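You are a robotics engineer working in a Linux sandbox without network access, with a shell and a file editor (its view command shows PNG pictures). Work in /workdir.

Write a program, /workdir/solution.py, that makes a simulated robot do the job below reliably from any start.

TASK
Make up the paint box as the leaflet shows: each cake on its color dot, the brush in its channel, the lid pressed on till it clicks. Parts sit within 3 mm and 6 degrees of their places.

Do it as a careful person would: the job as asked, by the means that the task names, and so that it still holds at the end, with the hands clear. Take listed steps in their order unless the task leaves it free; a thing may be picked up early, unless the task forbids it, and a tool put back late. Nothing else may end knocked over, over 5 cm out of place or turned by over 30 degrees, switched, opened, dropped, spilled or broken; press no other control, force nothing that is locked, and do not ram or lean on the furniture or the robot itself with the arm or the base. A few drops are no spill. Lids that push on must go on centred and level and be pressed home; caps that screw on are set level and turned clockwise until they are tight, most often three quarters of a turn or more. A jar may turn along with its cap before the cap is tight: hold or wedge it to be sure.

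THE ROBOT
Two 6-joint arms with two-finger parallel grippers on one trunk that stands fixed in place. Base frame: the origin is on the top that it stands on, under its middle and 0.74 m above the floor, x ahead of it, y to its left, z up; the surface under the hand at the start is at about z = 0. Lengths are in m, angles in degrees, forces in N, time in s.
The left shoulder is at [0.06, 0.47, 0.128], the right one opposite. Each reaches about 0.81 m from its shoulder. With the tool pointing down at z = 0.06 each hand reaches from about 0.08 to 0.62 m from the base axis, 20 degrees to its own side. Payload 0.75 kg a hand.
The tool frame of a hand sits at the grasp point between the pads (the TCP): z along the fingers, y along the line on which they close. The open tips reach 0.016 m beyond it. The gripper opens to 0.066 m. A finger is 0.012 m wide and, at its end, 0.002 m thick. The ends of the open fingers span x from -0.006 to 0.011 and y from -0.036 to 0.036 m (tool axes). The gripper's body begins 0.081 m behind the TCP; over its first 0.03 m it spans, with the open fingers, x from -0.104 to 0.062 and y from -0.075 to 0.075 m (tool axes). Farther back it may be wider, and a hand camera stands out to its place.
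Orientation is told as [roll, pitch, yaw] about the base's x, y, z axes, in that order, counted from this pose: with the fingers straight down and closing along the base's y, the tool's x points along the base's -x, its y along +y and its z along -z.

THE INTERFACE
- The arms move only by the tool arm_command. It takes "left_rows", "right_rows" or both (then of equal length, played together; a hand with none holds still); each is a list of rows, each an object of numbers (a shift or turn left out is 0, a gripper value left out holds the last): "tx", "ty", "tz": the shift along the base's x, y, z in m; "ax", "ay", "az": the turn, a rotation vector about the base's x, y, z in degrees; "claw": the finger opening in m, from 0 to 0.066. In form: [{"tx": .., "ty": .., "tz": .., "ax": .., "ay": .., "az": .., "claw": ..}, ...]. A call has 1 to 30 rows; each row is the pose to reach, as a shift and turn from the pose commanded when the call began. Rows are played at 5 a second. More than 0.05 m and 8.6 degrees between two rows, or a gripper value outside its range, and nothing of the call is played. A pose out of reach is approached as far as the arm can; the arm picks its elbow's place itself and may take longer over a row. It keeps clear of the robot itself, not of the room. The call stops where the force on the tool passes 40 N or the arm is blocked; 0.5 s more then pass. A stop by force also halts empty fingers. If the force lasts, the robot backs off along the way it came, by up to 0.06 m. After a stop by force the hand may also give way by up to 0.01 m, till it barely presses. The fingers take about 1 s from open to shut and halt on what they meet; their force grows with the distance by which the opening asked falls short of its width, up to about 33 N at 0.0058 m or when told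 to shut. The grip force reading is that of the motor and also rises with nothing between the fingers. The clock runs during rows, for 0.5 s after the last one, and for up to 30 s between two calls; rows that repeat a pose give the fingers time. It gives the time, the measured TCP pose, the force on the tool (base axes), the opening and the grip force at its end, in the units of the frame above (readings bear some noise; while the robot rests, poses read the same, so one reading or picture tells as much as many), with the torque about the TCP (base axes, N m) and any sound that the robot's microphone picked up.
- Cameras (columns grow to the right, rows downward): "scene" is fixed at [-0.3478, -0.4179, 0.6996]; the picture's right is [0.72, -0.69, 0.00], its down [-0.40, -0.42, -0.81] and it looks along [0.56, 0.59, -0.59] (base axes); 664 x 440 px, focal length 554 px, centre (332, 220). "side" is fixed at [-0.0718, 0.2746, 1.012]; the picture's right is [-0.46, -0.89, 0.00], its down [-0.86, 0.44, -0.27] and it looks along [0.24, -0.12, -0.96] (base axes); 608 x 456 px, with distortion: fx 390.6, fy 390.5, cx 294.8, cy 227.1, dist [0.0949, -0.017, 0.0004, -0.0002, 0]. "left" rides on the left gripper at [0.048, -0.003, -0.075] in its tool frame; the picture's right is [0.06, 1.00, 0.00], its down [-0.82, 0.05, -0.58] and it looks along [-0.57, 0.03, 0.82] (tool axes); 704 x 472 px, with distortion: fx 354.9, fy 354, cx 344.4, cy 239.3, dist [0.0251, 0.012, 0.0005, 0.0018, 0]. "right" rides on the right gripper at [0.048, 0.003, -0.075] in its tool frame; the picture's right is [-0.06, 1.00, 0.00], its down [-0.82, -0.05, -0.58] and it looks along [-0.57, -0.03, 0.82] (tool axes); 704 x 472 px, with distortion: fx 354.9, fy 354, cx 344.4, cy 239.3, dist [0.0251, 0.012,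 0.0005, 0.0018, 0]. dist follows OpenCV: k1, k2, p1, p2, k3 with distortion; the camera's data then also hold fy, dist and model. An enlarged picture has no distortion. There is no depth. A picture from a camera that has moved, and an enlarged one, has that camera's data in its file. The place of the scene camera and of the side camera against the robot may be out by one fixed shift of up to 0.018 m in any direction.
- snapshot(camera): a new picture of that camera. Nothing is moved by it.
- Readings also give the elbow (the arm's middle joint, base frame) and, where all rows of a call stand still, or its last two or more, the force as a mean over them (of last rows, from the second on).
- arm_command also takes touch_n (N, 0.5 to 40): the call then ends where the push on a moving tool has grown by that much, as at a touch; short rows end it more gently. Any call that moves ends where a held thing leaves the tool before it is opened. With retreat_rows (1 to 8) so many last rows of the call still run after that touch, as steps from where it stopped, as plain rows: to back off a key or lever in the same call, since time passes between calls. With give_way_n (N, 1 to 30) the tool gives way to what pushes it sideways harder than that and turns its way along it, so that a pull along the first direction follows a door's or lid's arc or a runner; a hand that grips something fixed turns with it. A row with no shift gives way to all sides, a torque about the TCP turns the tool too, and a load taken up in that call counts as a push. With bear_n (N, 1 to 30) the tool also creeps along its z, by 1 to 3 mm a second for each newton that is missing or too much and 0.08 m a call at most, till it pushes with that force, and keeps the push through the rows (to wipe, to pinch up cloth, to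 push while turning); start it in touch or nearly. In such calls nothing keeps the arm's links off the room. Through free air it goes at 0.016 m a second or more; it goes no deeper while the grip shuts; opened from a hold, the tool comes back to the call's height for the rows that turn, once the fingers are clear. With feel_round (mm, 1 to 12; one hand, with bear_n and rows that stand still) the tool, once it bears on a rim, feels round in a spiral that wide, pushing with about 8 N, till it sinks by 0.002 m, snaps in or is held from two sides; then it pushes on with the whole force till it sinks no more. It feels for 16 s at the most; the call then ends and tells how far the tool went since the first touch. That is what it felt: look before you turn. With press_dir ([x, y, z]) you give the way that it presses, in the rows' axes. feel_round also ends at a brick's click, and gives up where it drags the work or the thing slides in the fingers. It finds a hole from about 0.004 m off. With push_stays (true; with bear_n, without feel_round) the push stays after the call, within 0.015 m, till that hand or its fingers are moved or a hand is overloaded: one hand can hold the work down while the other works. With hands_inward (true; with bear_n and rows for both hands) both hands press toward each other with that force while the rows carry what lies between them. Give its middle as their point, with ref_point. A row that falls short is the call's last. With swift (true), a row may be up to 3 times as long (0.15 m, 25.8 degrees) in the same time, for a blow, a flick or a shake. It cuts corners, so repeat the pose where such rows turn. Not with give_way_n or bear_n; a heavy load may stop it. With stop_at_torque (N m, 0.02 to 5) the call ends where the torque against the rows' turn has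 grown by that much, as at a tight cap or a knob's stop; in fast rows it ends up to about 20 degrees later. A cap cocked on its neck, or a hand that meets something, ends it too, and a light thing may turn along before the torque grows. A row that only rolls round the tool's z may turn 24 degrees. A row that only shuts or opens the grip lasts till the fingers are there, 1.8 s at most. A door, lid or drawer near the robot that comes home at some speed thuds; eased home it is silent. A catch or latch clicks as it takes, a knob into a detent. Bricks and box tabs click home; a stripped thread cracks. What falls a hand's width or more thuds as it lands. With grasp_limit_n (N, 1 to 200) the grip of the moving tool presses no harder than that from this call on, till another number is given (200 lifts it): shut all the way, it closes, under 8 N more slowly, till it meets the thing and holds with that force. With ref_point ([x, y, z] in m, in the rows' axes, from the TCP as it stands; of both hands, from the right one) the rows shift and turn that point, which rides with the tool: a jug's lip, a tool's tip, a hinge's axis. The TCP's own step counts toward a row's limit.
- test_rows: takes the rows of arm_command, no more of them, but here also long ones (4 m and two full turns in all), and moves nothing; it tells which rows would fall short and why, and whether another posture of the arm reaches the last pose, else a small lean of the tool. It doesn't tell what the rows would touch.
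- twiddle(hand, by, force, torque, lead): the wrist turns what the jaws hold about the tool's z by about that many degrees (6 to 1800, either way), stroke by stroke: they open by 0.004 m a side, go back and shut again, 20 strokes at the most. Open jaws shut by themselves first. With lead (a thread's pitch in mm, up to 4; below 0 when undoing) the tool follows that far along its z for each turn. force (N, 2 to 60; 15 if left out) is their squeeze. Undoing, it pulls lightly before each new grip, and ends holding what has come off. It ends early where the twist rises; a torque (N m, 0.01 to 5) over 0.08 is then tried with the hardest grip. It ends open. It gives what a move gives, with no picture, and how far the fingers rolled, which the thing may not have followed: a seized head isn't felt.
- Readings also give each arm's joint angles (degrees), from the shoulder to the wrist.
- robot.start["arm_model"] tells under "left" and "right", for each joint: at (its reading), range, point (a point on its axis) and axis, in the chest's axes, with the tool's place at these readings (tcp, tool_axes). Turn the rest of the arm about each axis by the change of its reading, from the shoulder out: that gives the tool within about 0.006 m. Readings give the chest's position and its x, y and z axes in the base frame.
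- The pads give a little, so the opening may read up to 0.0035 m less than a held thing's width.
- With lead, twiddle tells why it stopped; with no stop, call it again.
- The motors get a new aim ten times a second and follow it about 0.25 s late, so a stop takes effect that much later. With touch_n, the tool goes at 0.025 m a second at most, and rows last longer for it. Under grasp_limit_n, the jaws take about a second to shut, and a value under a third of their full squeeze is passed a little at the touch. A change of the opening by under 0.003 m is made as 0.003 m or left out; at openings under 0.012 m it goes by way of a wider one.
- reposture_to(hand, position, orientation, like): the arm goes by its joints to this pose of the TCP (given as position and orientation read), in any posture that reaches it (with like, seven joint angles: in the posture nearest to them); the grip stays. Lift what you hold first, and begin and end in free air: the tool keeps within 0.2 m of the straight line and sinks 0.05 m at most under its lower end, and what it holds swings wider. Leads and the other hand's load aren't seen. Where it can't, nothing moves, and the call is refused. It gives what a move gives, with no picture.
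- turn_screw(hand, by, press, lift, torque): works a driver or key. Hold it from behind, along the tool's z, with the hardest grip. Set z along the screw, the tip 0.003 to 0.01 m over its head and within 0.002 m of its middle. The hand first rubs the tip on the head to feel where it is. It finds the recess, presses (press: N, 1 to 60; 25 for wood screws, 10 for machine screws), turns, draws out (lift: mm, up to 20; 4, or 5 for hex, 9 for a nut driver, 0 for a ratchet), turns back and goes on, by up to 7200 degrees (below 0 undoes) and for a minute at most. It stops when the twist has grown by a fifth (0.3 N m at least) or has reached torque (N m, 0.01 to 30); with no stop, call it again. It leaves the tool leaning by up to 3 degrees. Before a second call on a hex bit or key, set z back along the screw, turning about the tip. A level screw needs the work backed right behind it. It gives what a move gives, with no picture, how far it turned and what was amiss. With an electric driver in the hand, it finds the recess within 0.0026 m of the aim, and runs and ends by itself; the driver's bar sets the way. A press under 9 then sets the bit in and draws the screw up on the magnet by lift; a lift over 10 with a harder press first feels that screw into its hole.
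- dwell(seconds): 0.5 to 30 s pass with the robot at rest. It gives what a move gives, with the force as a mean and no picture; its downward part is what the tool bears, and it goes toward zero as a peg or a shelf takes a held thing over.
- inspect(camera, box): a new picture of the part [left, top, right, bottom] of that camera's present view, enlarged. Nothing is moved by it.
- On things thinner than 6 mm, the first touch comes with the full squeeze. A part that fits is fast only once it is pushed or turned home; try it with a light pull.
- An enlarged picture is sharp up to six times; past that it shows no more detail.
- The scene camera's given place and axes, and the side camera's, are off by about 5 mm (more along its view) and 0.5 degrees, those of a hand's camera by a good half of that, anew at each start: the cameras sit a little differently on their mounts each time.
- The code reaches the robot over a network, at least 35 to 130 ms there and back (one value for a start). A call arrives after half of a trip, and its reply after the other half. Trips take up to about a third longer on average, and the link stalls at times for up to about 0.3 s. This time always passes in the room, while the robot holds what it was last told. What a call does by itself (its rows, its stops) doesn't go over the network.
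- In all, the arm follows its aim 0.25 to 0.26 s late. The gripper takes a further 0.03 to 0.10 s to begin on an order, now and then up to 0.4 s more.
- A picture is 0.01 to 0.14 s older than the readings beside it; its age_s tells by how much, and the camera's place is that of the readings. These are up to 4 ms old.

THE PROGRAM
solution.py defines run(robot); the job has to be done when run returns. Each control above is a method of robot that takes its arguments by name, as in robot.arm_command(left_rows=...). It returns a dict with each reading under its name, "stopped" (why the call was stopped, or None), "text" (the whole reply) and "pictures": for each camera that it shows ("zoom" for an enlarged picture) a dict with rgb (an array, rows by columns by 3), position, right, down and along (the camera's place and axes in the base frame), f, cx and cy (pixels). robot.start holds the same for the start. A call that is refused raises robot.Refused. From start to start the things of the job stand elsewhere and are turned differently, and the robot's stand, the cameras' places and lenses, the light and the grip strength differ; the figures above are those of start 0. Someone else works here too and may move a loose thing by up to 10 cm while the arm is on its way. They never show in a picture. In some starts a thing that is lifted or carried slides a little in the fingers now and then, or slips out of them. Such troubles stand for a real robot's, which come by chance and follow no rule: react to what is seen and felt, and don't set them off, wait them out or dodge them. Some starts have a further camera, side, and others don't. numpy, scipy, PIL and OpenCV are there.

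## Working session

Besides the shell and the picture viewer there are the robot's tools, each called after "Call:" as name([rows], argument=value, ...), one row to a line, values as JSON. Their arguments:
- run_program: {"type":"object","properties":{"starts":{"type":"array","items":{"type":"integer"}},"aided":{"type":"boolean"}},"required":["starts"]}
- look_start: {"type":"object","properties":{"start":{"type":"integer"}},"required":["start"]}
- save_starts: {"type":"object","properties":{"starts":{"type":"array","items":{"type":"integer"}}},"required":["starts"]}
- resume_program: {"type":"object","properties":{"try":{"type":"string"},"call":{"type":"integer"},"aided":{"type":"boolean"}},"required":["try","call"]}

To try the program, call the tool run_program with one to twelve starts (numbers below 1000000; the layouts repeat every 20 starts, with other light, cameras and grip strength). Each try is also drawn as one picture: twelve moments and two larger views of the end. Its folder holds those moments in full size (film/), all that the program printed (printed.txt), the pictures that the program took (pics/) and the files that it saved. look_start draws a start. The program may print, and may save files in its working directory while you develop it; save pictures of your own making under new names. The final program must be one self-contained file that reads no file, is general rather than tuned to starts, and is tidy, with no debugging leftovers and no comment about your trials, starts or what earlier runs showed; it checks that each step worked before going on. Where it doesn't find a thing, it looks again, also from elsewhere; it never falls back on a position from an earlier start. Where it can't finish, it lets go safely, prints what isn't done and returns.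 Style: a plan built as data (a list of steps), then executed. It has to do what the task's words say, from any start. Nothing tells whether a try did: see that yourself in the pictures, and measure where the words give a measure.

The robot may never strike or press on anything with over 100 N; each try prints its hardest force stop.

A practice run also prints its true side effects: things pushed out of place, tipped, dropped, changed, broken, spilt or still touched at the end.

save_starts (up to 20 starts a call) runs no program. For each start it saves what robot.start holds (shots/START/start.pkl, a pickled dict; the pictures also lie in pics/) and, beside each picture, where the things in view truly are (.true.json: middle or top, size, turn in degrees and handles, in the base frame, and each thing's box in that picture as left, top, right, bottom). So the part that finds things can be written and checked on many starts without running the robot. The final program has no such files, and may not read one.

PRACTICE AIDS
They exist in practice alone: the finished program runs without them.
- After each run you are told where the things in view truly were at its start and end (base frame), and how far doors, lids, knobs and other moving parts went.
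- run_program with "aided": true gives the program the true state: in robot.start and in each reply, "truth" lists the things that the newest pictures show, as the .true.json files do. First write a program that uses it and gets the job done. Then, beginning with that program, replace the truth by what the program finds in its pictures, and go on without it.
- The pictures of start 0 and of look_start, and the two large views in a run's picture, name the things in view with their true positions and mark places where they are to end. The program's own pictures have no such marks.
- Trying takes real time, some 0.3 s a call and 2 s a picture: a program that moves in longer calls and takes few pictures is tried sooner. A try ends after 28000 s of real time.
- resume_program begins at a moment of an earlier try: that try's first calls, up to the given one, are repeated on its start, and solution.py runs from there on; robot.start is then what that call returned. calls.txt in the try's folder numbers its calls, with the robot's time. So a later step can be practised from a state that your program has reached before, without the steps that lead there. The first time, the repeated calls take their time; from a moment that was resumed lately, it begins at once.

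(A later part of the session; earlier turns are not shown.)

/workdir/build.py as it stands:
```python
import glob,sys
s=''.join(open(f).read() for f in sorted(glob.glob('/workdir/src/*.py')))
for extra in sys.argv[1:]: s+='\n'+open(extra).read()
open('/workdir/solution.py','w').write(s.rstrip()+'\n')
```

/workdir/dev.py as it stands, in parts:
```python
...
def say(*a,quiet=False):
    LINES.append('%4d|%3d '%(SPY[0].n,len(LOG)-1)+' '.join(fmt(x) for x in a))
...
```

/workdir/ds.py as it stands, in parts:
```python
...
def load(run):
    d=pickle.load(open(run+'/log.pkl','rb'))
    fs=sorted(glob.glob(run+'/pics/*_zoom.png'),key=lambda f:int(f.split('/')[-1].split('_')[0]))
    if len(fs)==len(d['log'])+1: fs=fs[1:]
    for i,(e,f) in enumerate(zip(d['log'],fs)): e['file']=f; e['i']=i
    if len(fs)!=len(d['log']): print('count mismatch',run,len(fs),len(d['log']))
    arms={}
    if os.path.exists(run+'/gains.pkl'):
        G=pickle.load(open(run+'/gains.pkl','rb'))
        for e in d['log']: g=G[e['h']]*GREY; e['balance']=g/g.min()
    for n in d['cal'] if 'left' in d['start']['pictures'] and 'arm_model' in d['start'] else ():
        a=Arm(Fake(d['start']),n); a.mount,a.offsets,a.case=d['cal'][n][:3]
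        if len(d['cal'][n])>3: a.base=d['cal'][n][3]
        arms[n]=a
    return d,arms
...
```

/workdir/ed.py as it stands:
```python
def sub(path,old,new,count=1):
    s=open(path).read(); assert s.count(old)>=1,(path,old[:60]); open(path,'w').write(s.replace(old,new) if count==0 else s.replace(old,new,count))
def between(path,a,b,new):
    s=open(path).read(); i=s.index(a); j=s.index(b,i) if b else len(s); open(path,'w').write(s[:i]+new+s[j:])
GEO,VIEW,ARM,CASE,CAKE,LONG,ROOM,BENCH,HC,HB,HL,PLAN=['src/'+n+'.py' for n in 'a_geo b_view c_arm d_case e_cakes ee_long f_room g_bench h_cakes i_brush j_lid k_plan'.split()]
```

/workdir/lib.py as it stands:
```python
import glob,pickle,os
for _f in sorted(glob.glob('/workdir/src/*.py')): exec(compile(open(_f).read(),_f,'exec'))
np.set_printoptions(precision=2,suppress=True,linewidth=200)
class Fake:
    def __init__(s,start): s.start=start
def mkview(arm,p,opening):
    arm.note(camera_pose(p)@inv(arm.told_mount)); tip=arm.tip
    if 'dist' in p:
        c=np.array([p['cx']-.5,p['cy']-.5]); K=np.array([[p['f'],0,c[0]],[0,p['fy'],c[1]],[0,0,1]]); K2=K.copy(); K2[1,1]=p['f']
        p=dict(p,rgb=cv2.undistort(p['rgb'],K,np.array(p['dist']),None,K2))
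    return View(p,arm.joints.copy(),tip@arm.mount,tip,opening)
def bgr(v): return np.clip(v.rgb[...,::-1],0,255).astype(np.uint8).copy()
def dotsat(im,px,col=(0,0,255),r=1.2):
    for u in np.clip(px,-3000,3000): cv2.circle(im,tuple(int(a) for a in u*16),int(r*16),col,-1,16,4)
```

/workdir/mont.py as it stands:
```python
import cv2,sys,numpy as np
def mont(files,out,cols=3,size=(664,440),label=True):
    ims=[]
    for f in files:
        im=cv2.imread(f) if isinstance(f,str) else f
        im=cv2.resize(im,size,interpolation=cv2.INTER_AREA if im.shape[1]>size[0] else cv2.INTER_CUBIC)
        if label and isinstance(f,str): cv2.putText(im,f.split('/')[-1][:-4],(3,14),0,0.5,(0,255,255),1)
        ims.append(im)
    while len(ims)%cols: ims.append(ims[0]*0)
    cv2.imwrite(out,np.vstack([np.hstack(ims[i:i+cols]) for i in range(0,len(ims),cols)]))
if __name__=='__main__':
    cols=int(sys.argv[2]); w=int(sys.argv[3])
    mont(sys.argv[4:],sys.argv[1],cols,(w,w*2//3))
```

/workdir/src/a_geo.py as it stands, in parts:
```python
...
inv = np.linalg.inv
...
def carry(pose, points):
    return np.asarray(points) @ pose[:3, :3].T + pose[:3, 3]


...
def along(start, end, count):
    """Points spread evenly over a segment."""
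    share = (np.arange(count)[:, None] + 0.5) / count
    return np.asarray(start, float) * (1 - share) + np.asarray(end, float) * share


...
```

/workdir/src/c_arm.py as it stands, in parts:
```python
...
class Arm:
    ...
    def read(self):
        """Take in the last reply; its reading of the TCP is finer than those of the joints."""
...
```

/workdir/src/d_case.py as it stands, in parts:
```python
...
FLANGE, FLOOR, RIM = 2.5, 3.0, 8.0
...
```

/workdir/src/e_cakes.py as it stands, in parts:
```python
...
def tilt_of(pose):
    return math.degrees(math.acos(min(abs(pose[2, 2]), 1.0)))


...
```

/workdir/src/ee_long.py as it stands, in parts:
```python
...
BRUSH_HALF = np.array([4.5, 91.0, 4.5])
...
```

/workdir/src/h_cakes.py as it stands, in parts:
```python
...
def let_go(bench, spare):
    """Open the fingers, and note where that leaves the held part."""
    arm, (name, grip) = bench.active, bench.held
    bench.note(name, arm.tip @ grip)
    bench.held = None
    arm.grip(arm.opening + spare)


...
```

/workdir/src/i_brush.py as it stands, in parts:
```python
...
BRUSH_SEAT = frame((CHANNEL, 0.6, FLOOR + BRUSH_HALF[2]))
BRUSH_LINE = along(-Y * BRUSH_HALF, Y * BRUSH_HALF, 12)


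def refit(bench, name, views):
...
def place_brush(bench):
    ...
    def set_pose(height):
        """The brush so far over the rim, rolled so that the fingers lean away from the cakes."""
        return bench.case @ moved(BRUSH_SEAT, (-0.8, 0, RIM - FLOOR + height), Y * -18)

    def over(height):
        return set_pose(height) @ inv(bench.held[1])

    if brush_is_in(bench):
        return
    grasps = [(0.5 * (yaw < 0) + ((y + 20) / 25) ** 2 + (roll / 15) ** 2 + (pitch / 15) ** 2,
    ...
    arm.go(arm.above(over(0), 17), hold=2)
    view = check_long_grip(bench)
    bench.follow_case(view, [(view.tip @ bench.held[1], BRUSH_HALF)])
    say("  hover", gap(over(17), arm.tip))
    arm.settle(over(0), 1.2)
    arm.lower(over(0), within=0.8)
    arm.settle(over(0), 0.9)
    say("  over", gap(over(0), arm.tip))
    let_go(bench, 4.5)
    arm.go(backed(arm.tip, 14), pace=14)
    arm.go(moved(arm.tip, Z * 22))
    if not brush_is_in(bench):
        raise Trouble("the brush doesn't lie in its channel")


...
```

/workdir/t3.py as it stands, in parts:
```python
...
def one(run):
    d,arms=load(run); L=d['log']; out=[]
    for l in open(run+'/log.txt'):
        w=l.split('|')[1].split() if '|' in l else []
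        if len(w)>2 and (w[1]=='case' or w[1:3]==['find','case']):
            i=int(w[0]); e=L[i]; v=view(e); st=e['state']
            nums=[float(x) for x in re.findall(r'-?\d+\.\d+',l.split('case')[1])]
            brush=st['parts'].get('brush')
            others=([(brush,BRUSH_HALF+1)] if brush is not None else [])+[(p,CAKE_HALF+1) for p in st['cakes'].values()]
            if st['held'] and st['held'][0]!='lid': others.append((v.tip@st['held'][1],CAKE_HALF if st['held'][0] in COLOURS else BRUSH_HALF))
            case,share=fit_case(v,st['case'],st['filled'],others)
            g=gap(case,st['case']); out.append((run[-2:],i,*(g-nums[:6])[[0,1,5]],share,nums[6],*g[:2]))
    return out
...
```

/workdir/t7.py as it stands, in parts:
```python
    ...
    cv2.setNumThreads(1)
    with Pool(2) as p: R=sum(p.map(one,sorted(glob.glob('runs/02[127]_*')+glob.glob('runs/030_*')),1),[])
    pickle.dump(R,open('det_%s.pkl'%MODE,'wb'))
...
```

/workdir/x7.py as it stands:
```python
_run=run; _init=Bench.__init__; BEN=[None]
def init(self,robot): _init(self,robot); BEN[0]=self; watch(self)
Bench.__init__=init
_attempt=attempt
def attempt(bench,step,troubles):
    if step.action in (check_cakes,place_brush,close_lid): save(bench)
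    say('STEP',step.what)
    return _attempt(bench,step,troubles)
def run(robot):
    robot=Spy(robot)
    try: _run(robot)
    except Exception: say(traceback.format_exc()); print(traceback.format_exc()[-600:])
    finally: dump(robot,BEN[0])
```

```bash
cd /workdir && cat > t13.py <<'EOF'
exec(open('ds.py').read())
import re
for run in sorted(glob.glob('runs/030_*')+glob.glob('runs/029_*')+glob.glob('runs/035_*')):
    if not os.path.exists(run+'/log.pkl'): continue
    d,arms=load(run)
    L=open(run+'/log.txt').read().split('\n')
    for l in L:
        if '  over [' in l:
            n,i=int(l[:4]),int(l[5:8])
            st=d['log'][i]['state']; case=st['case']
            ms=[m for m in d['moves'] if m['n']<=n]; m=ms[-1]
            nxt=[m for m in d['moves'] if m['n']>n][:2]
            grip=st['held'][1]
            T=inv(case)@m['tip1']
            op=d['log'][i]['opening']
            def pts(T,op): 
                P=carry(T,[(x,s*(op/2+y),0) for s in(-1,1) for x in (-5,5) for y in (0,2)]); return P[P[:,0]>T[0,3]]
            P=pts(T,op+4.5)
            print(run[5:],m['h'][0],'op %.1f'%op,'tip',T[:3,3],'zax',T[:3,2],'outer x %.1f low z %.1f'%(P[:,0].max(),P[:,2].min()),'F',m['force'],'then',(inv(case)@nxt[0]['tip1'])[:3,3],l[l.index('over'):])
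EOF
python3 t13.py | cut -c1-250
```

```text
030_start70 r op 8.2 tip [-16.62 -20.66  12.19] zax [ 0.31 -0.02 -0.95] outer x -8.7 low z 14.1 F [0.2, 1.5, -0.2] then [-23.83 -23.29  20.59] over [-0.79 0.04 -1.07 0.37 0.32 -0.31]
030_start72 r op 8.4 tip [-17.16 -20.86   9.73] zax [ 0.31 -0.02 -0.95] outer x -9.1 low z 11.6 F [1.6, 1.1, 0.4] then [-21.32 -21.86  20.06] over [0.30 0.73 -0.78 -0.23 -0.13 -0.05]
030_start73 r op 8.2 tip [-16.13 -21.47   8.43] zax [ 0.31 -0.02 -0.95] outer x -8.2 low z 10.3 F [-0.1, 0.5, -0.7] then [-20.03 -17.3   22.29] over [-0.19 0.24 -0.60 0.07 0.13 -0.13]
030_start75 r op 8.3 tip [-16.54 -20.16   8.91] zax [ 0.31 -0.01 -0.95] outer x -8.5 low z 10.9 F [-0.2, 1.8, 0.3] then [-20.8  -22.55  18.87] over [-0.57 0.33 0.19 -0.38 0.28 0.17]
030_start76 r op 8.4 tip [-17.14 -19.67  10.73] zax [ 0.31 -0.02 -0.95] outer x -9.1 low z 12.7 F [0.0, -0.9, -0.5] then [-19.73 -16.83  24.3 ] over [0.31 0.43 -0.54 0.38 0.31 0.01]
030_start77 r op 8.3 tip [-16.97 -20.35  10.2 ] zax [ 0.31 -0.02 -0.95] outer x -8.9 low z 12.1 F [-0.5, -0.8, -0.7] then [-22.17 -19.4   21.39] over [-0.29 -0.02 0.16 -0.36 -0.10 0.18]
030_start78 l op 8.2 tip [-16.97 -20.14  11.58] zax [ 0.31 -0.21 -0.93] outer x -8.8 low z 12.6 F [-0.7, 0.5, -0.3] then [-20.16 -15.28  22.16] over [-0.22 -0.06 -0.76 1.47 0.44 -0.37]
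030_start79 r op 8.4 tip [-16.37 -20.12   8.97] zax [ 0.31 -0.02 -0.95] outer x -8.3 low z 10.9 F [0.2, 0.5, -1.0] then [-19.17 -19.02  22.1 ] over [-0.16 0.18 -0.40 0.12 0.25 -0.26]
030_start80 l op 8.1 tip [-17.56 -18.86   8.3 ] zax [ 0.3  -0.21 -0.93] outer x -9.3 low z 9.2 F [1.1, -0.2, -0.3] then [-22.51 -12.94  15.6 ] over [-0.21 -0.42 1.96 0.63 -0.42 -0.11]
030_start83 r op 8.3 tip [-17.53 -20.87   9.87] zax [ 0.31 -0.02 -0.95] outer x -9.5 low z 11.8 F [-0.3, -1.2, -1.0] then [-20.68 -19.18  21.67] over [-0.14 0.14 0.83 -0.13 0.02 0.10]
030_start88 r op 8.4 tip [-17.9  -20.31  10.71] zax [ 0.31 -0.01 -0.95] outer x -9.8 low z 12.6 F [0.3, 1.8, -0.5] then [-21.83 -20.33  22.54] over [0.34 0.77 -0.75 -0.37 -0.12 0.01]
030_start94 l op 8.1 tip [-17.68   0.03  11.41] zax [ 0.3  -0.22 -0.93] outer x -9.4 low z 12.3 F [0.7, -0.7, 0.5] then [-20.5    4.96  22.13] over [0.13 -0.56 0.05 1.73 0.14 0.54]
035_start134 l op 8.2 tip [-16.11   0.26   8.75] zax [ 0.3  -0.21 -0.93] outer x -7.9 low z 9.7 F [1.3, -2.9, 0.4] then [-20.     4.02  19.02] over [-0.64 0.46 0.35 2.25 -0.02 -0.39]
```

```bash
cd /workdir && cat > solution.py <<'EOF'
import numpy as np
def run(robot):
    def show(tag, r):
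        print(tag, r['left_position'], r['left_orientation'], r['left_wrist_force'], r['left_gripper_width'], r['left_finger_force'])
        z = robot.inspect(camera='left', box=[220, 120, 520, 320])
        robot.inspect(camera='scene', box=[250, 150, 400, 250])
        for t in z.get('truth') or []:
            if abs(t['centre'][1] - 0.06) < 0.035 and 'board' not in t['name'] and 'lid' not in t['name']: print('   ', t['name'], t['centre'], t['yaw'], t['tilt'])
    r = robot.start
    show('start', r)
    w = r['left_gripper_width'] + 0.0045
    r = robot.arm_command(left_rows=[dict(claw=w)] * 3)
    show('open', r)
    r = robot.arm_command(left_rows=[dict(tx=-0.004, ty=0.003, tz=0.013)] * 3)
    show('up', r)
EOF
```

```text
(no output)
```

Call:
resume_program(try="034_start140", call=769, aided=true)

```text
start 140: the program ran to its end; ended at 962 s after 8 calls; force stops 0; side effects: none; picture: runs/036_start140/film.png
truly, at the start (base frame, m): paint cake middle [0.091, 0.337, 0.007], turned -145.0 degrees; paint cake middle [0.27, -0.166, 0.016], turned 0.0 degrees; paint cake middle [0.278, 0.285, 0.016], turned 56.0 degrees; paint cake middle [0.405, -0.244, 0.011], turned -31.0 degrees; paint cake middle [0.401, -0.189, 0.016], turned 3.0 degrees; paint cake middle [0.2, 0.255, 0.016], turned -142.0 degrees; paint cake middle [0.281, -0.243, 0.011], turned -53.0 degrees; paint cake middle [0.362, 0.26, 0.016], turned -86.0 degrees; paint cake middle [0.242, -0.116, 0.016], turned 61.0 degrees; paint cake middle [0.384, 0.383, 0.007], turned -98.0 degrees; paint cake middle [0.397, 0.306, 0.016], turned 51.0 degrees; paint brush middle [0.202, 0.07, 0.022], turned -90.0 degrees; paint case lid middle [0.363, 0.07, 0.018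], turned -90.0 degrees; paint case middle [0.272, 0.07, 0.013], turned -90.0 degrees; paint kit board middle [0.297, 0.07, 0.011], turned -90.0 degrees; timer battery middle [0.36, -0.317, 0.029], turned -90.0 degrees
truly, at the end (base frame, m): paint cake middle [0.274, 0.197, 0.019], turned -90.0 degrees; paint cake middle [0.275, 0.173, 0.019], turned 90.0 degrees; paint cake middle [0.275, 0.149, 0.019], turned -90.0 degrees; paint cake middle [0.275, 0.125, 0.019], turned 90.0 degrees; paint cake middle [0.275, 0.101, 0.019], turned 91.0 degrees; paint cake middle [0.275, 0.077, 0.019], turned 90.0 degrees; paint cake middle [0.275, 0.053, 0.019], turned 89.0 degrees; paint cake middle [0.275, 0.029, 0.019], turned -90.0 degrees; paint cake middle [0.275, 0.005, 0.019], turned 90.0 degrees; paint cake middle [0.275, -0.019, 0.019], turned 90.0 degrees; paint cake middle [0.276, -0.043, 0.019], turned -90.0 degrees; paint brush middle [0.251, 0.078, 0.017], turned -89.0 degrees; paint case lid middle [0.363, 0.07, 0.018], turned -90.0 degrees; paint case middle [0.268, 0.077, 0.013], turned -90.0 degrees; paint kit board middle [0.297, 0.07, 0.011], turned -90.0 degrees; day cup middle [0.21, -0.397, 0.015], turned -90.0 degrees
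start [0.2441, 0.0486, 0.038] [22.4, -9.0, -99.4] [1.2, -2.5, 0.4] 0.0082 24.6
    paint cake [0.276, 0.077, 0.019] 90.0 0
    paint cake [0.276, 0.053, 0.019] 91.0 0
    paint cake [0.277, 0.029, 0.019] -90.0 0
    paint brush [0.251, 0.078, 0.022] -89.0 18
    paint case [0.269, 0.077, 0.013] -89.0 0
open [0.244, 0.0486, 0.0388] [22.4, -9.2, -99.4] [-0.4, -2.2, -0.3] 0.0122 0.0
    paint cake [0.275, 0.077, 0.019] 90.0 0
    paint cake [0.275, 0.053, 0.019] 89.0 0
    paint cake [0.275, 0.029, 0.019] -90.0 0
    paint brush [0.251, 0.078, 0.017] -89.0 30
    paint case [0.268, 0.077, 0.013] -90.0 0
up [0.241, 0.052, 0.0426] [21.9, -8.6, -99.3] [1.6, -4.6, -3.1] 0.0122 0.0
    paint cake [0.275, 0.077, 0.019] 90.0 0
    paint cake [0.275, 0.053, 0.019] 89.0 0
    paint cake [0.275, 0.029, 0.019] -90.0 0
    paint brush [0.251, 0.078, 0.017] -89.0 30
    paint case [0.268, 0.077, 0.013] -90.0 0
```

```bash
cd /workdir && python3 - <<'EOF'
exec(open('ed.py').read())
sub(HB,'''BRUSH_LINE = along(-Y * BRUSH_HALF, Y * BRUSH_HALF, 12)
''','''BRUSH_LINE = along(-Y * BRUSH_HALF, Y * BRUSH_HALF, 12)
FINGER_ENDS = np.array([*itertools.product((-5, 5), (-8.5, 8.5), [0])])     # as they let go of the brush
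''')
sub(HB,'(-0.8, 0, RIM - FLOOR + height)','(-1.5, 0, RIM - FLOOR + height)')
sub(HB,'''    def over(height):
        return set_pose(height) @ inv(bench.held[1])
''','''    def over(height):
        """The tip pose for that, raised till the fingers can open without wedging between wall and cakes."""
        lowest = carry(inv(bench.case) @ set_pose(0) @ inv(bench.held[1]), FINGER_ENDS)[:, 2].min()
        return set_pose(height + max(RIM + 1.5 - lowest, 0)) @ inv(bench.held[1])
''')
sub(HB,'''    let_go(bench, 4.5)
''','''    let_go(bench, 4.5)
    say("  opened", arm.opening, arm.claw)
''')
EOF
cat > x8.py <<'EOF'
_grasps=cake_grasps; FORCED=[0]
def cake_grasps(cake):
    G=list(_grasps(cake))
    if tilt_of(cake)>80 and FORCED[0]<1 and cake[0,3]<400:
        FORCED[0]+=1; say('FORCED by faces')
        return [(c,p) for c,p in G if abs(p[:3,1]@cake[:3,2])>0.9]
    return G
EOF
python3 build.py dev.py x7.py x8.py && wc -l solution.py
```

```text
2171 solution.py
```

Call:
run_program(starts=[134,140], aided=true)

```text
start 134: the program ran to its end; ended at 976 s after 789 calls; force stops 0; side effects: none; picture: runs/037_start134/film.png
truly, at the start (base frame, m): paint cake middle [0.195, 0.306, 0.016], turned -175.0 degrees; paint cake middle [0.27, -0.175, 0.016], turned 18.0 degrees; paint cake middle [0.253, 0.221, 0.016], turned 28.0 degrees; paint cake middle [0.342, -0.166, 0.016], turned 119.0 degrees; paint cake middle [0.319, -0.257, 0.016], turned 41.0 degrees; paint cake middle [0.207, 0.144, 0.016], turned -74.0 degrees; paint cake middle [0.383, -0.227, 0.016], turned 81.0 degrees; paint cake middle [0.42, 0.287, 0.011], turned -90.0 degrees; paint cake middle [0.429, -0.271, 0.01], turned -154.0 degrees; paint cake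 middle [0.203, -0.125, 0.016], turned -83.0 degrees; paint cake middle [0.172, 0.201, 0.011], turned -134.0 degrees; paint brush middle [0.202, 0.02, 0.022], turned -90.0 degrees; paint case lid middle [0.363, 0.02, 0.018], turned -90.0 degrees; paint kit board middle [0.297, 0.02, 0.011], turned -90.0 degrees; paint case middle [0.272, 0.02, 0.013], turned -90.0 degrees; timer battery middle [0.36, -0.367, 0.029], turned -90.0 degrees
truly, at the end (base frame, m): paint cake middle [0.278, 0.142, 0.019], turned 90.0 degrees; paint cake middle [0.278, 0.118, 0.019], turned -90.0 degrees; paint cake middle [0.278, 0.094, 0.019], turned -90.0 degrees; paint cake middle [0.278, 0.07, 0.019], turned 90.0 degrees; paint cake middle [0.278, 0.046, 0.019], turned -90.0 degrees; paint cake middle [0.278, 0.022, 0.019], turned -90.0 degrees; paint cake middle [0.278, -0.002, 0.019], turned -90.0 degrees; paint cake middle [0.278, -0.026, 0.019], turned 90.0 degrees; paint cake middle [0.278, -0.05, 0.019], turned 90.0 degrees; paint cake middle [0.278, -0.074, 0.019], turned 90.0 degrees; paint cake middle [0.278, -0.098, 0.019], turned -90.0 degrees; paint brush middle [0.253, 0.024, 0.017], turned -90.0 degrees; paint case lid middle [0.272, 0.022, 0.021], turned -90.0 degrees; day cup middle [0.21, -0.374, 0.015], turned -90.0 degrees; day cup middle [0.28, -0.353, 0.015], turned -90.0 degrees; day cup middle [0.21, -0.447, 0.015], turned -90.0 degrees
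Trying to put the red cake on its dot: the red cake wasn't at its place any more
Done: the cakes and the brush are in, and the lid has clicked shut.

start 140: the program ran to its end; ended at 1037 s after 851 calls; force stops 0; side effects: none; picture: runs/037_start140/film.png
truly, at the start (base frame, m): paint cake middle [0.091, 0.337, 0.007], turned -145.0 degrees; paint cake middle [0.27, -0.166, 0.016], turned 0.0 degrees; paint cake middle [0.278, 0.285, 0.016], turned 56.0 degrees; paint cake middle [0.405, -0.244, 0.011], turned -31.0 degrees; paint cake middle [0.401, -0.189, 0.016], turned 3.0 degrees; paint cake middle [0.2, 0.255, 0.016], turned -142.0 degrees; paint cake middle [0.281, -0.243, 0.011], turned -53.0 degrees; paint cake middle [0.362, 0.26, 0.016], turned -86.0 degrees; paint cake middle [0.242, -0.116, 0.016], turned 61.0 degrees; paint cake middle [0.384, 0.383, 0.007], turned -98.0 degrees; paint cake middle [0.397, 0.306, 0.016], turned 51.0 degrees; paint brush middle [0.202, 0.07, 0.022], turned -90.0 degrees; paint case lid middle [0.363, 0.07, 0.018], turned -90.0 degrees; paint case middle [0.272, 0.07, 0.013], turned -90.0 degrees; paint kit board middle [0.297, 0.07, 0.011], turned -90.0 degrees; timer battery middle [0.36, -0.317, 0.029], turned -90.0 degrees
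truly, at the end (base frame, m): paint cake middle [0.275, 0.197, 0.019], turned 91.0 degrees; paint cake middle [0.275, 0.172, 0.019], turned 91.0 degrees; paint cake middle [0.275, 0.148, 0.019], turned -89.0 degrees; paint cake middle [0.276, 0.124, 0.019], turned -89.0 degrees; paint cake middle [0.276, 0.1, 0.019], turned 90.0 degrees; paint cake middle [0.276, 0.076, 0.019], turned 91.0 degrees; paint cake middle [0.277, 0.052, 0.019], turned 90.0 degrees; paint cake middle [0.277, 0.028, 0.019], turned -90.0 degrees; paint cake middle [0.277, 0.004, 0.019], turned 91.0 degrees; paint cake middle [0.278, -0.02, 0.019], turned -89.0 degrees; paint cake middle [0.278, -0.044, 0.019], turned -89.0 degrees; paint brush middle [0.253, 0.076, 0.017], turned -89.0 degrees; paint case lid middle [0.269, 0.076, 0.021], turned -89.0 degrees; day cup middle [0.21, -0.397, 0.015], turned -90.0 degrees; day cup middle [0.28, -0.375, 0.015], turned -90.0 degrees; day cup middle [0.21, -0.324, 0.015], turned -90.0 degrees
Trying to put the yellow cake on its dot: the yellow cake wasn't at its place any more
Done: the cakes and the brush are in, and the lid has clicked shut.
```

```bash
cd /workdir && for s in 134 140; do echo == $s; grep -n -A3 -E "FORCED|  over \[" runs/037_start$s/log.txt | cut -c1-170; done; awk '/STEP put the green/,/STEP put the teal/' runs/037_start134/log.txt | cut -c1-170 | head -14; echo;  awk '/STEP put the yellow/,/STEP put the orange/' runs/037_start140/log.txt | cut -c1-170 | head -20
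```

```text
== 134
303: 716|133   over [-0.15 0.88 -0.50 0.06 -0.19 0.15]
304- 717|133   opened 12.20 12.70
305- 723|134   find case [0.13 -0.43 0.07 0.00 0.00 0.10] 0.94
306- 723|134 BRUSH [0.98 1.85 -0.00 -0.00 0.00 0.03] 1.00
== 140
336: 786|138   over [-0.26 0.84 -0.92 0.05 0.47 0.26]
337- 787|138   opened 12.20 12.70
338- 793|139   find case [-0.85 0.05 0.01 0.00 0.00 0.01] 0.98
339- 793|139 BRUSH [1.07 -0.15 -0.00 -0.00 0.00 0.04] 1.00
 418| 85 STEP put the green cake on its dot
 418| 85 green right [441.26 -264.19 8.99]
 423| 86   see green [439.68 -263.20 10.50] tilt 89.88 score [0.93]
 439| 87   see green [439.71 -263.18 10.54] tilt 89.83 score [1.04]
 442| 87   grasp off [0.65 0.10 -0.12 0.70 -1.13 -0.17] lean 12.82 reach 432.29
 443| 87   held 31.30
 445| 88   grip [-0.13 -0.23 1.37] [-0.80 -0.23 1.62 6.27 2.40 0.88] 0.88
 447| 88   set down [314.56 -175.32 20.56] lean 48.83 tilt 35.00
 452| 89   grip [-0.28 -0.20 1.85] [-0.14 0.03 0.47 0.01 -0.05 -0.02] 0.83
 455| 89   down [-0.23 -0.06 -0.57]
 457| 89 green right [314.22 -174.94 19.77]
 462| 90   see green [316.78 -182.35 14.45] tilt 0.08 score [0.98]
 466| 91   see green [316.56 -182.20 15.51] tilt 0.21 score [0.97]
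 469| 91   grasp off [0.60 0.51 0.47 1.22 -0.80 0.27] lean 0.24 reach 385.48

 161| 36 STEP put the yellow cake on its dot
 163| 36 yellow right [267.35 -184.09 6.75]
 167| 37   see yellow [268.28 -166.92 16.32] tilt 0.30 score [0.96]
 171| 38   see yellow None tilt None score []
 175| 39 TROUBLE put the yellow cake on its dot the yellow cake wasn't at its place any more
 181| 40   find case [1.43 0.11 -0.19 0.00 0.00 -0.04] 1.00
 183| 40 yellow right [361.38 -187.34 6.77]
 187| 41   see yellow [358.57 -190.61 16.32] tilt 0.32 score [0.88]
 193| 42   see yellow [358.26 -190.78 17.10] tilt 0.29 score [0.95]
 198| 42   grasp off [-0.36 0.29 0.12 1.04 0.04 0.03] lean 0.05 reach 408.47
 199| 42   held 29.90
 201| 43   grip [-0.65 -0.18 -0.31] [-0.24 -0.18 0.29 0.02 0.03 -0.04] 0.79
 202| 43   set down [225.39 -10.65 15.50] lean 0.12 tilt 0.00
 207| 44   grip [-0.52 -0.13 -0.31] [0.13 0.05 -0.00 0.03 -0.05 -0.06] 1.00
 209| 44   down [0.13 -0.02 0.57]
 213| 44 yellow left [225.39 -10.60 16.07]
 217| 45   see yellow [226.23 -10.62 14.87] tilt 0.14 score [1.00]
 221| 46   see yellow [226.31 -10.55 14.89] tilt 0.12 score [0.98]
 225| 46   grasp off [0.86 -0.84 2.22 -1.22 -0.42 -0.16] lean 0.02 reach 508.50
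 226| 46   held 29.90
```

Call:
run_program(starts=[168,157,162,163,156,166,154,160], aided=true)

```text
start 168: the program ran to its end; ended at 967 s after 841 calls; force stops 0; side effects: none; picture: runs/038_start168/film.png
truly, at the start (base frame, m): paint cake middle [0.129, 0.288, 0.007], turned 150.0 degrees; paint cake middle [0.179, -0.165, 0.013], turned -135.0 degrees; paint cake middle [0.173, 0.092, 0.01], turned -21.0 degrees; paint cake middle [0.25, -0.304, 0.016], turned 86.0 degrees; paint cake middle [0.185, -0.347, 0.01], turned 109.0 degrees; paint cake middle [0.287, 0.248, 0.016], turned 74.0 degrees; paint cake middle [0.385, -0.32, 0.016], turned -113.0 degrees; paint cake middle [0.218, 0.162, 0.016], turned -120.0 degrees; paint cake middle [0.276, -0.258, 0.016], turned -26.0 degrees; paint cake middle [0.398, 0.266, 0.016], turned 166.0 degrees; paint cake middle [0.402, 0.202, 0.016], turned -96.0 degrees; paint brush middle [0.202, -0.03, 0.022], turned -90.0 degrees; paint case lid middle [0.363, -0.03, 0.018], turned -90.0 degrees; paint case middle [0.272, -0.03, 0.013], turned -90.0 degrees; paint kit board middle [0.297, -0.03, 0.011], turned -90.0 degrees; paint box leaflet middle [0.59, -0.007, 0.133], turned -91.0 degrees
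truly, at the end (base frame, m): paint cake middle [0.274, 0.085, 0.019], turned 91.0 degrees; paint cake middle [0.274, 0.061, 0.019], turned 91.0 degrees; paint cake middle [0.275, 0.037, 0.019], turned -89.0 degrees; paint cake middle [0.275, 0.013, 0.019], turned 91.0 degrees; paint cake middle [0.276, -0.011, 0.019], turned -89.0 degrees; paint cake middle [0.276, -0.035, 0.019], turned -89.0 degrees; paint cake middle [0.277, -0.059, 0.019], turned 91.0 degrees; paint cake middle [0.277, -0.083, 0.019], turned -89.0 degrees; paint cake middle [0.278, -0.107, 0.019], turned 91.0 degrees; paint cake middle [0.278, -0.131, 0.019], turned 91.0 degrees; paint cake middle [0.279, -0.155, 0.019], turned 91.0 degrees; paint brush middle [0.253, -0.036, 0.017], turned -89.0 degrees; paint case lid middle [0.269, -0.035, 0.021], turned -89.0 degrees; day cup middle [0.21, -0.424, 0.015], turned -90.0 degrees; day cup middle [0.28, -0.403, 0.015], turned -90.0 degrees; timer battery middle [0.36, -0.417, 0.029], turned -90.0 degrees
Done: the cakes and the brush are in, and the lid has clicked shut.

start 157: the program ran to its end; ended at 1003 s after 812 calls; force stops 0; side effects: none; picture: runs/038_start157/film.png
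truly, at the start (base frame, m): paint cake middle [0.203, 0.285, 0.011], turned -43.0 degrees; paint cake middle [0.277, -0.26, 0.016], turned 103.0 degrees; paint cake middle [0.298, 0.137, 0.016], turned 6.0 degrees; paint cake middle [0.388, -0.343, 0.011], turned 133.0 degrees; paint cake middle [0.36, -0.257, 0.016], turned -31.0 degrees; paint cake middle [0.404, 0.281, 0.007], turned 86.0 degrees; paint cake middle [0.201, -0.219, 0.016], turned -122.0 degrees; paint cake middle [0.419, 0.232, 0.012], turned -132.0 degrees; paint cake middle [0.177, -0.322, 0.01], turned 4.0 degrees; paint cake middle [0.209, 0.131, 0.016], turned 32.0 degrees; paint cake middle [0.35, 0.241, 0.016], turned -115.0 degrees; paint brush middle [0.202, -0.03, 0.022], turned -90.0 degrees; paint case lid middle [0.363, -0.03, 0.018], turned -90.0 degrees; timer battery middle [0.36, -0.417, 0.029], turned -90.0 degrees; paint case middle [0.272, -0.03, 0.013], turned -90.0 degrees; paint kit board middle [0.297, -0.03, 0.011], turned -90.0 degrees
truly, at the end (base frame, m): paint cake middle [0.276, 0.083, 0.019], turned -89.0 degrees; paint cake middle [0.276, 0.059, 0.019], turned 91.0 degrees; paint cake middle [0.276, 0.035, 0.019], turned -89.0 degrees; paint cake middle [0.277, 0.011, 0.019], turned 91.0 degrees; paint cake middle [0.277, -0.013, 0.019], turned -89.0 degrees; paint cake middle [0.277, -0.037, 0.019], turned -89.0 degrees; paint cake middle [0.278, -0.061, 0.019], turned -89.0 degrees; paint cake middle [0.278, -0.085, 0.019], turned 91.0 degrees; paint cake middle [0.278, -0.109, 0.019], turned 91.0 degrees; paint cake middle [0.279, -0.133, 0.019], turned 91.0 degrees; paint cake middle [0.279, -0.157, 0.019], turned -89.0 degrees; paint brush middle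 [0.254, -0.038, 0.017], turned -89.0 degrees; paint case lid middle [0.271, -0.037, 0.021], turned -89.0 degrees; day cup middle [0.21, -0.424, 0.015], turned -90.0 degrees; day cup middle [0.28, -0.403, 0.015], turned -90.0 degrees; timer battery middle [0.36, -0.417, 0.029], turned -90.0 degrees
Trying to put the brown cake on its dot: the brown cake wasn't at its place any more
Done: the cakes and the brush are in, and the lid has clicked shut.

start 162: the program ran to its end; ended at 974 s after 824 calls; force stops 0; side effects: none; picture: runs/038_start162/film.png
truly, at the start (base frame, m): paint cake middle [0.269, 0.348, 0.007], turned 148.0 degrees; paint cake middle [0.216, -0.242, 0.016], turned 11.0 degrees; paint cake middle [0.316, 0.187, 0.016], turned -174.0 degrees; paint cake middle [0.274, -0.31, 0.016], turned -149.0 degrees; paint cake middle [0.388, -0.3, 0.016], turned 145.0 degrees; paint cake middle [0.201, 0.178, 0.016], turned -48.0 degrees; paint cake middle [0.172, -0.295, 0.01], turned 21.0 degrees; paint cake middle [0.417, 0.258, 0.012], turned -92.0 degrees; paint cake middle [0.343, -0.282, 0.016], turned 155.0 degrees; paint cake middle [0.355, 0.155, 0.016], turned 175.0 degrees; paint cake middle [0.348, 0.286, 0.007], turned 120.0 degrees; paint brush middle [0.202, -0.03, 0.022], turned -90.0 degrees; paint case lid middle [0.363, -0.03, 0.018], turned -90.0 degrees; paint case middle [0.272, -0.03, 0.013], turned -90.0 degrees; paint kit board middle [0.297, -0.03, 0.011], turned -90.0 degrees; paint box leaflet middle [0.567, -0.111, 0.133], turned -103.0 degrees
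truly, at the end (base frame, m): paint cake middle [0.275, 0.086, 0.019], turned 92.0 degrees; paint cake middle [0.275, 0.063, 0.019], turned -89.0 degrees; paint cake middle [0.276, 0.039, 0.019], turned 91.0 degrees; paint cake middle [0.277, 0.015, 0.019], turned 91.0 degrees; paint cake middle [0.277, -0.01, 0.019], turned 91.0 degrees; paint cake middle [0.278, -0.034, 0.019], turned 91.0 degrees; paint cake middle [0.278, -0.057, 0.019], turned 91.0 degrees; paint cake middle [0.279, -0.081, 0.019], turned -89.0 degrees; paint cake middle [0.279, -0.105, 0.019], turned -89.0 degrees; paint cake middle [0.28, -0.129, 0.019], turned -89.0 degrees; paint cake middle [0.28, -0.154, 0.019], turned -89.0 degrees; paint brush middle [0.254, -0.035, 0.017], turned -89.0 degrees; paint case lid middle [0.271, -0.034, 0.021], turned -89.0 degrees; day cup middle [0.28, -0.403, 0.015], turned -90.0 degrees; day cup middle [0.21, -0.424, 0.015], turned -90.0 degrees; timer battery middle [0.36, -0.417, 0.029], turned -90.0 degrees
Done: the cakes and the brush are in, and the lid has clicked shut.

start 163: the program ran to its end; ended at 930 s after 779 calls; force stops 0; side effects: none; picture: runs/038_start163/film.png
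truly, at the start (base frame, m): paint cake middle [0.194, 0.274, 0.014], turned -177.0 degrees; paint cake middle [0.227, -0.233, 0.016], turned 126.0 degrees; paint cake middle [0.299, 0.22, 0.016], turned -177.0 degrees; paint cake middle [0.425, -0.265, 0.007], turned -12.0 degrees; paint cake middle [0.328, -0.269, 0.016], turned 43.0 degrees; paint cake middle [0.191, 0.18, 0.016], turned -114.0 degrees; paint cake middle [0.281, -0.316, 0.016], turned 103.0 degrees; paint cake middle [0.42, 0.222, 0.007], turned -3.0 degrees; paint cake middle [0.353, -0.224, 0.016], turned 74.0 degrees; paint cake middle [0.199, 0.122, 0.016], turned -159.0 degrees; paint cake middle [0.244, 0.152, 0.016], turned 102.0 degrees; paint brush middle [0.202, -0.03, 0.022], turned -90.0 degrees; paint case lid middle [0.363, -0.03, 0.018], turned -90.0 degrees; paint kit board middle [0.297, -0.03, 0.011], turned -90.0 degrees; paint case middle [0.272, -0.03, 0.013], turned -90.0 degrees; paint box leaflet middle [0.558, 0.01, 0.133], turned -94.0 degrees
truly, at the end (base frame, m): paint cake middle [0.277, 0.087, 0.019], turned 90.0 degrees; paint cake middle [0.277, 0.063, 0.019], turned 90.0 degrees; paint cake middle [0.277, 0.039, 0.019], turned 90.0 degrees; paint cake middle [0.277, 0.015, 0.019], turned -90.0 degrees; paint cake middle [0.277, -0.009, 0.019], turned 90.0 degrees; paint cake middle [0.277, -0.033, 0.019], turned -90.0 degrees; paint cake middle [0.277, -0.057, 0.019], turned -90.0 degrees; paint cake middle [0.277, -0.081, 0.019], turned -90.0 degrees; paint cake middle [0.277, -0.105, 0.019], turned 90.0 degrees; paint cake middle [0.278, -0.129, 0.019], turned -90.0 degrees; paint cake middle [0.278, -0.153, 0.019], turned -90.0 degrees; paint brush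 middle [0.254, -0.032, 0.017], turned -90.0 degrees; paint case lid middle [0.27, -0.033, 0.021], turned -90.0 degrees; day cup middle [0.21, -0.424, 0.015], turned -90.0 degrees; day cup middle [0.28, -0.403, 0.015], turned -90.0 degrees; day cup middle [0.28, -0.475, 0.015], turned -90.0 degrees
Done: the cakes and the brush are in, and the lid has clicked shut.

start 156: the program ran to its end; ended at 1014 s after 898 calls; force stops 0; side effects: none; picture: runs/038_start156/film.png
truly, at the start (base frame, m): paint cake middle [0.154, 0.323, 0.007], turned 52.0 degrees; paint cake middle [0.42, -0.266, 0.012], turned -57.0 degrees; paint cake middle [0.329, 0.274, 0.014], turned -30.0 degrees; paint cake middle [0.172, -0.246, 0.007], turned 3.0 degrees; paint cake middle [0.328, -0.206, 0.016], turned -56.0 degrees; paint cake middle [0.221, 0.206, 0.016], turned -143.0 degrees; paint cake middle [0.345, -0.337, 0.013], turned 47.0 degrees; paint cake middle [0.349, 0.213, 0.016], turned -158.0 degrees; paint cake middle [0.169, -0.333, 0.007], turned 42.0 degrees; paint cake middle [0.173, 0.151, 0.011], turned 127.0 degrees; paint cake middle [0.403, 0.256, 0.016], turned -118.0 degrees; paint brush middle [0.202, -0.03, 0.022], turned -90.0 degrees; paint case lid middle [0.363, -0.03, 0.018], turned -90.0 degrees; timer battery middle [0.36, -0.417, 0.029], turned -90.0 degrees; paint case middle [0.272, -0.03, 0.013], turned -90.0 degrees; day cup middle [0.28, -0.403, 0.015], turned -90.0 degrees
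truly, at the end (base frame, m): paint cake middle [0.276, 0.078, 0.019], turned 91.0 degrees; paint cake middle [0.276, 0.054, 0.019], turned 91.0 degrees; paint cake middle [0.276, 0.031, 0.019], turned -89.0 degrees; paint cake middle [0.277, 0.006, 0.019], turned 91.0 degrees; paint cake middle [0.277, -0.018, 0.019], turned 91.0 degrees; paint cake middle [0.277, -0.042, 0.019], turned -89.0 degrees; paint cake middle [0.278, -0.066, 0.019], turned -89.0 degrees; paint cake middle [0.278, -0.089, 0.019], turned 91.0 degrees; paint cake middle [0.278, -0.114, 0.019], turned 91.0 degrees; paint cake middle [0.278, -0.137, 0.019], turned -89.0 degrees; paint cake middle [0.278, -0.162, 0.019], turned 91.0 degrees; paint brush middle [0.254, -0.041, 0.017], turned -89.0 degrees; paint case lid middle [0.27, -0.042, 0.021], turned -89.0 degrees; day cup middle [0.28, -0.403, 0.015], turned -90.0 degrees; day cup middle [0.21, -0.424, 0.015], turned -90.0 degrees; timer battery middle [0.36, -0.417, 0.029], turned -90.0 degrees
Trying to put the white cake on its dot: the white cake wasn't at its place any more
Done: the cakes and the brush are in, and the lid has clicked shut.

start 166: the program ran to its end; ended at 1077 s after 899 calls; force stops 0; side effects: none; picture: runs/038_start166/film.png
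truly, at the start (base frame, m): paint cake middle [0.188, 0.23, 0.016], turned 169.0 degrees; paint cake middle [0.418, -0.282, 0.012], turned 124.0 degrees; paint cake middle [0.359, 0.183, 0.016], turned -100.0 degrees; paint cake middle [0.353, -0.346, 0.011], turned 127.0 degrees; paint cake middle [0.257, -0.257, 0.016], turned 7.0 degrees; paint cake middle [0.191, 0.16, 0.016], turned 92.0 degrees; paint cake middle [0.265, -0.338, 0.012], turned 126.0 degrees; paint cake middle [0.406, 0.211, 0.016], turned -176.0 degrees; paint cake middle [0.182, -0.301, 0.014], turned 31.0 degrees; paint cake middle [0.294, 0.263, 0.016], turned -151.0 degrees; paint cake middle [0.373, 0.274, 0.014], turned 140.0 degrees; paint brush middle [0.202, -0.03, 0.022], turned -90.0 degrees; paint case lid middle [0.364, -0.011, 0.018], turned -96.0 degrees; timer battery middle [0.36, -0.417, 0.029], turned -90.0 degrees; paint box leaflet middle [0.565, 0.085, 0.133], turned -84.0 degrees; day cup middle [0.28, -0.403, 0.015], turned -90.0 degrees
truly, at the end (base frame, m): paint cake middle [0.278, 0.082, 0.019], turned 90.0 degrees; paint cake middle [0.278, 0.058, 0.019], turned -90.0 degrees; paint cake middle [0.278, 0.034, 0.019], turned 90.0 degrees; paint cake middle [0.278, 0.01, 0.019], turned -90.0 degrees; paint cake middle [0.278, -0.014, 0.019], turned 90.0 degrees; paint cake middle [0.278, -0.038, 0.019], turned -90.0 degrees; paint cake middle [0.278, -0.062, 0.019], turned 90.0 degrees; paint cake middle [0.277, -0.086, 0.019], turned 90.0 degrees; paint cake middle [0.277, -0.11, 0.019], turned 90.0 degrees; paint cake middle [0.277, -0.134, 0.019], turned -90.0 degrees; paint cake middle [0.277, -0.158, 0.019], turned 90.0 degrees; paint brush middle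 [0.253, -0.039, 0.017], turned -90.0 degrees; paint case lid middle [0.271, -0.038, 0.021], turned -90.0 degrees; day cup middle [0.28, -0.403, 0.015], turned -90.0 degrees; timer battery middle [0.36, -0.417, 0.029], turned -90.0 degrees; day cup middle [0.21, -0.424, 0.015], turned -90.0 degrees
Trying to put the red cake on its dot: the red cake wasn't at its place any more
Done: the cakes and the brush are in, and the lid has clicked shut.

start 154: the program ran to its end; ended at 899 s after 766 calls; force stops 0; side effects: none; picture: runs/038_start154/film.png
truly, at the start (base frame, m): paint cake middle [0.195, 0.306, 0.016], turned -175.0 degrees; paint cake middle [0.27, -0.175, 0.016], turned 18.0 degrees; paint cake middle [0.253, 0.221, 0.016], turned 28.0 degrees; paint cake middle [0.342, -0.166, 0.016], turned 119.0 degrees; paint cake middle [0.319, -0.257, 0.016], turned 41.0 degrees; paint cake middle [0.207, 0.144, 0.016], turned -74.0 degrees; paint cake middle [0.383, -0.227, 0.016], turned 80.0 degrees; paint cake middle [0.42, 0.287, 0.011], turned -90.0 degrees; paint cake middle [0.429, -0.272, 0.01], turned -154.0 degrees; paint cake middle [0.203, -0.125, 0.016], turned -84.0 degrees; paint cake middle [0.172, 0.201, 0.011], turned -134.0 degrees; paint brush middle [0.202, 0.02, 0.022], turned -90.0 degrees; paint case lid middle [0.363, 0.02, 0.018], turned -90.0 degrees; paint case middle [0.272, 0.02, 0.013], turned -90.0 degrees; paint kit board middle [0.297, 0.02, 0.011], turned -90.0 degrees; timer battery middle [0.36, -0.367, 0.029], turned -90.0 degrees
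truly, at the end (base frame, m): paint cake middle [0.275, 0.142, 0.019], turned 90.0 degrees; paint cake middle [0.276, 0.118, 0.019], turned -90.0 degrees; paint cake middle [0.276, 0.094, 0.019], turned -89.0 degrees; paint cake middle [0.276, 0.07, 0.019], turned 91.0 degrees; paint cake middle [0.276, 0.046, 0.019], turned -89.0 degrees; paint cake middle [0.277, 0.022, 0.019], turned -90.0 degrees; paint cake middle [0.277, -0.002, 0.019], turned -89.0 degrees; paint cake middle [0.277, -0.026, 0.019], turned 91.0 degrees; paint cake middle [0.278, -0.05, 0.019], turned -89.0 degrees; paint cake middle [0.278, -0.074, 0.019], turned 91.0 degrees; paint cake middle [0.278, -0.098, 0.019], turned -89.0 degrees; paint brush middle [0.253, 0.024, 0.017], turned -89.0 degrees; paint case lid middle [0.27, 0.022, 0.021], turned -89.0 degrees; day cup middle [0.21, -0.374, 0.015], turned -90.0 degrees; day cup middle [0.28, -0.353, 0.015], turned -90.0 degrees; day cup middle [0.28, -0.425, 0.015], turned -90.0 degrees
Trying to put the yellow cake on its dot: the yellow cake wasn't at its place any more
Done: the cakes and the brush are in, and the lid has clicked shut.

start 160: the program ran to its end; ended at 1082 s after 875 calls; force stops 0; side effects: none; picture: runs/038_start160/film.png
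truly, at the start (base frame, m): paint cake middle [0.091, 0.337, 0.007], turned -145.0 degrees; paint cake middle [0.27, -0.166, 0.016], turned 0.0 degrees; paint cake middle [0.278, 0.285, 0.016], turned 56.0 degrees; paint cake middle [0.405, -0.245, 0.011], turned -31.0 degrees; paint cake middle [0.401, -0.189, 0.016], turned 3.0 degrees; paint cake middle [0.2, 0.255, 0.016], turned -142.0 degrees; paint cake middle [0.281, -0.243, 0.011], turned -53.0 degrees; paint cake middle [0.362, 0.26, 0.016], turned -86.0 degrees; paint cake middle [0.242, -0.116, 0.016], turned 61.0 degrees; paint cake middle [0.384, 0.383, 0.007], turned -98.0 degrees; paint cake middle [0.397, 0.306, 0.016], turned 51.0 degrees; paint brush middle [0.202, 0.07, 0.022], turned -90.0 degrees; paint case lid middle [0.363, 0.07, 0.018], turned -90.0 degrees; paint kit board middle [0.297, 0.07, 0.011], turned -90.0 degrees; paint case middle [0.272, 0.07, 0.013], turned -90.0 degrees; paint box leaflet middle [0.572, 0.179, 0.133], turned -99.0 degrees
truly, at the end (base frame, m): paint cake middle [0.274, 0.204, 0.019], turned -89.0 degrees; paint cake middle [0.274, 0.18, 0.019], turned -89.0 degrees; paint cake middle [0.275, 0.156, 0.019], turned -89.0 degrees; paint cake middle [0.275, 0.132, 0.019], turned 91.0 degrees; paint cake middle [0.276, 0.108, 0.019], turned 91.0 degrees; paint cake middle [0.277, 0.084, 0.019], turned 91.0 degrees; paint cake middle [0.277, 0.06, 0.019], turned 91.0 degrees; paint cake middle [0.278, 0.036, 0.019], turned -89.0 degrees; paint cake middle [0.278, 0.012, 0.019], turned 91.0 degrees; paint cake middle [0.278, -0.013, 0.019], turned -89.0 degrees; paint cake middle [0.279, -0.036, 0.019], turned -89.0 degrees; paint brush middle [0.253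, 0.085, 0.017], turned -89.0 degrees; paint case lid middle [0.27, 0.084, 0.021], turned -89.0 degrees; day cup middle [0.21, -0.397, 0.015], turned -90.0 degrees; day cup middle [0.28, -0.375, 0.015], turned -90.0 degrees; day cup middle [0.21, -0.324, 0.015], turned -90.0 degrees
Done: the cakes and the brush are in, and the lid has clicked shut.
```

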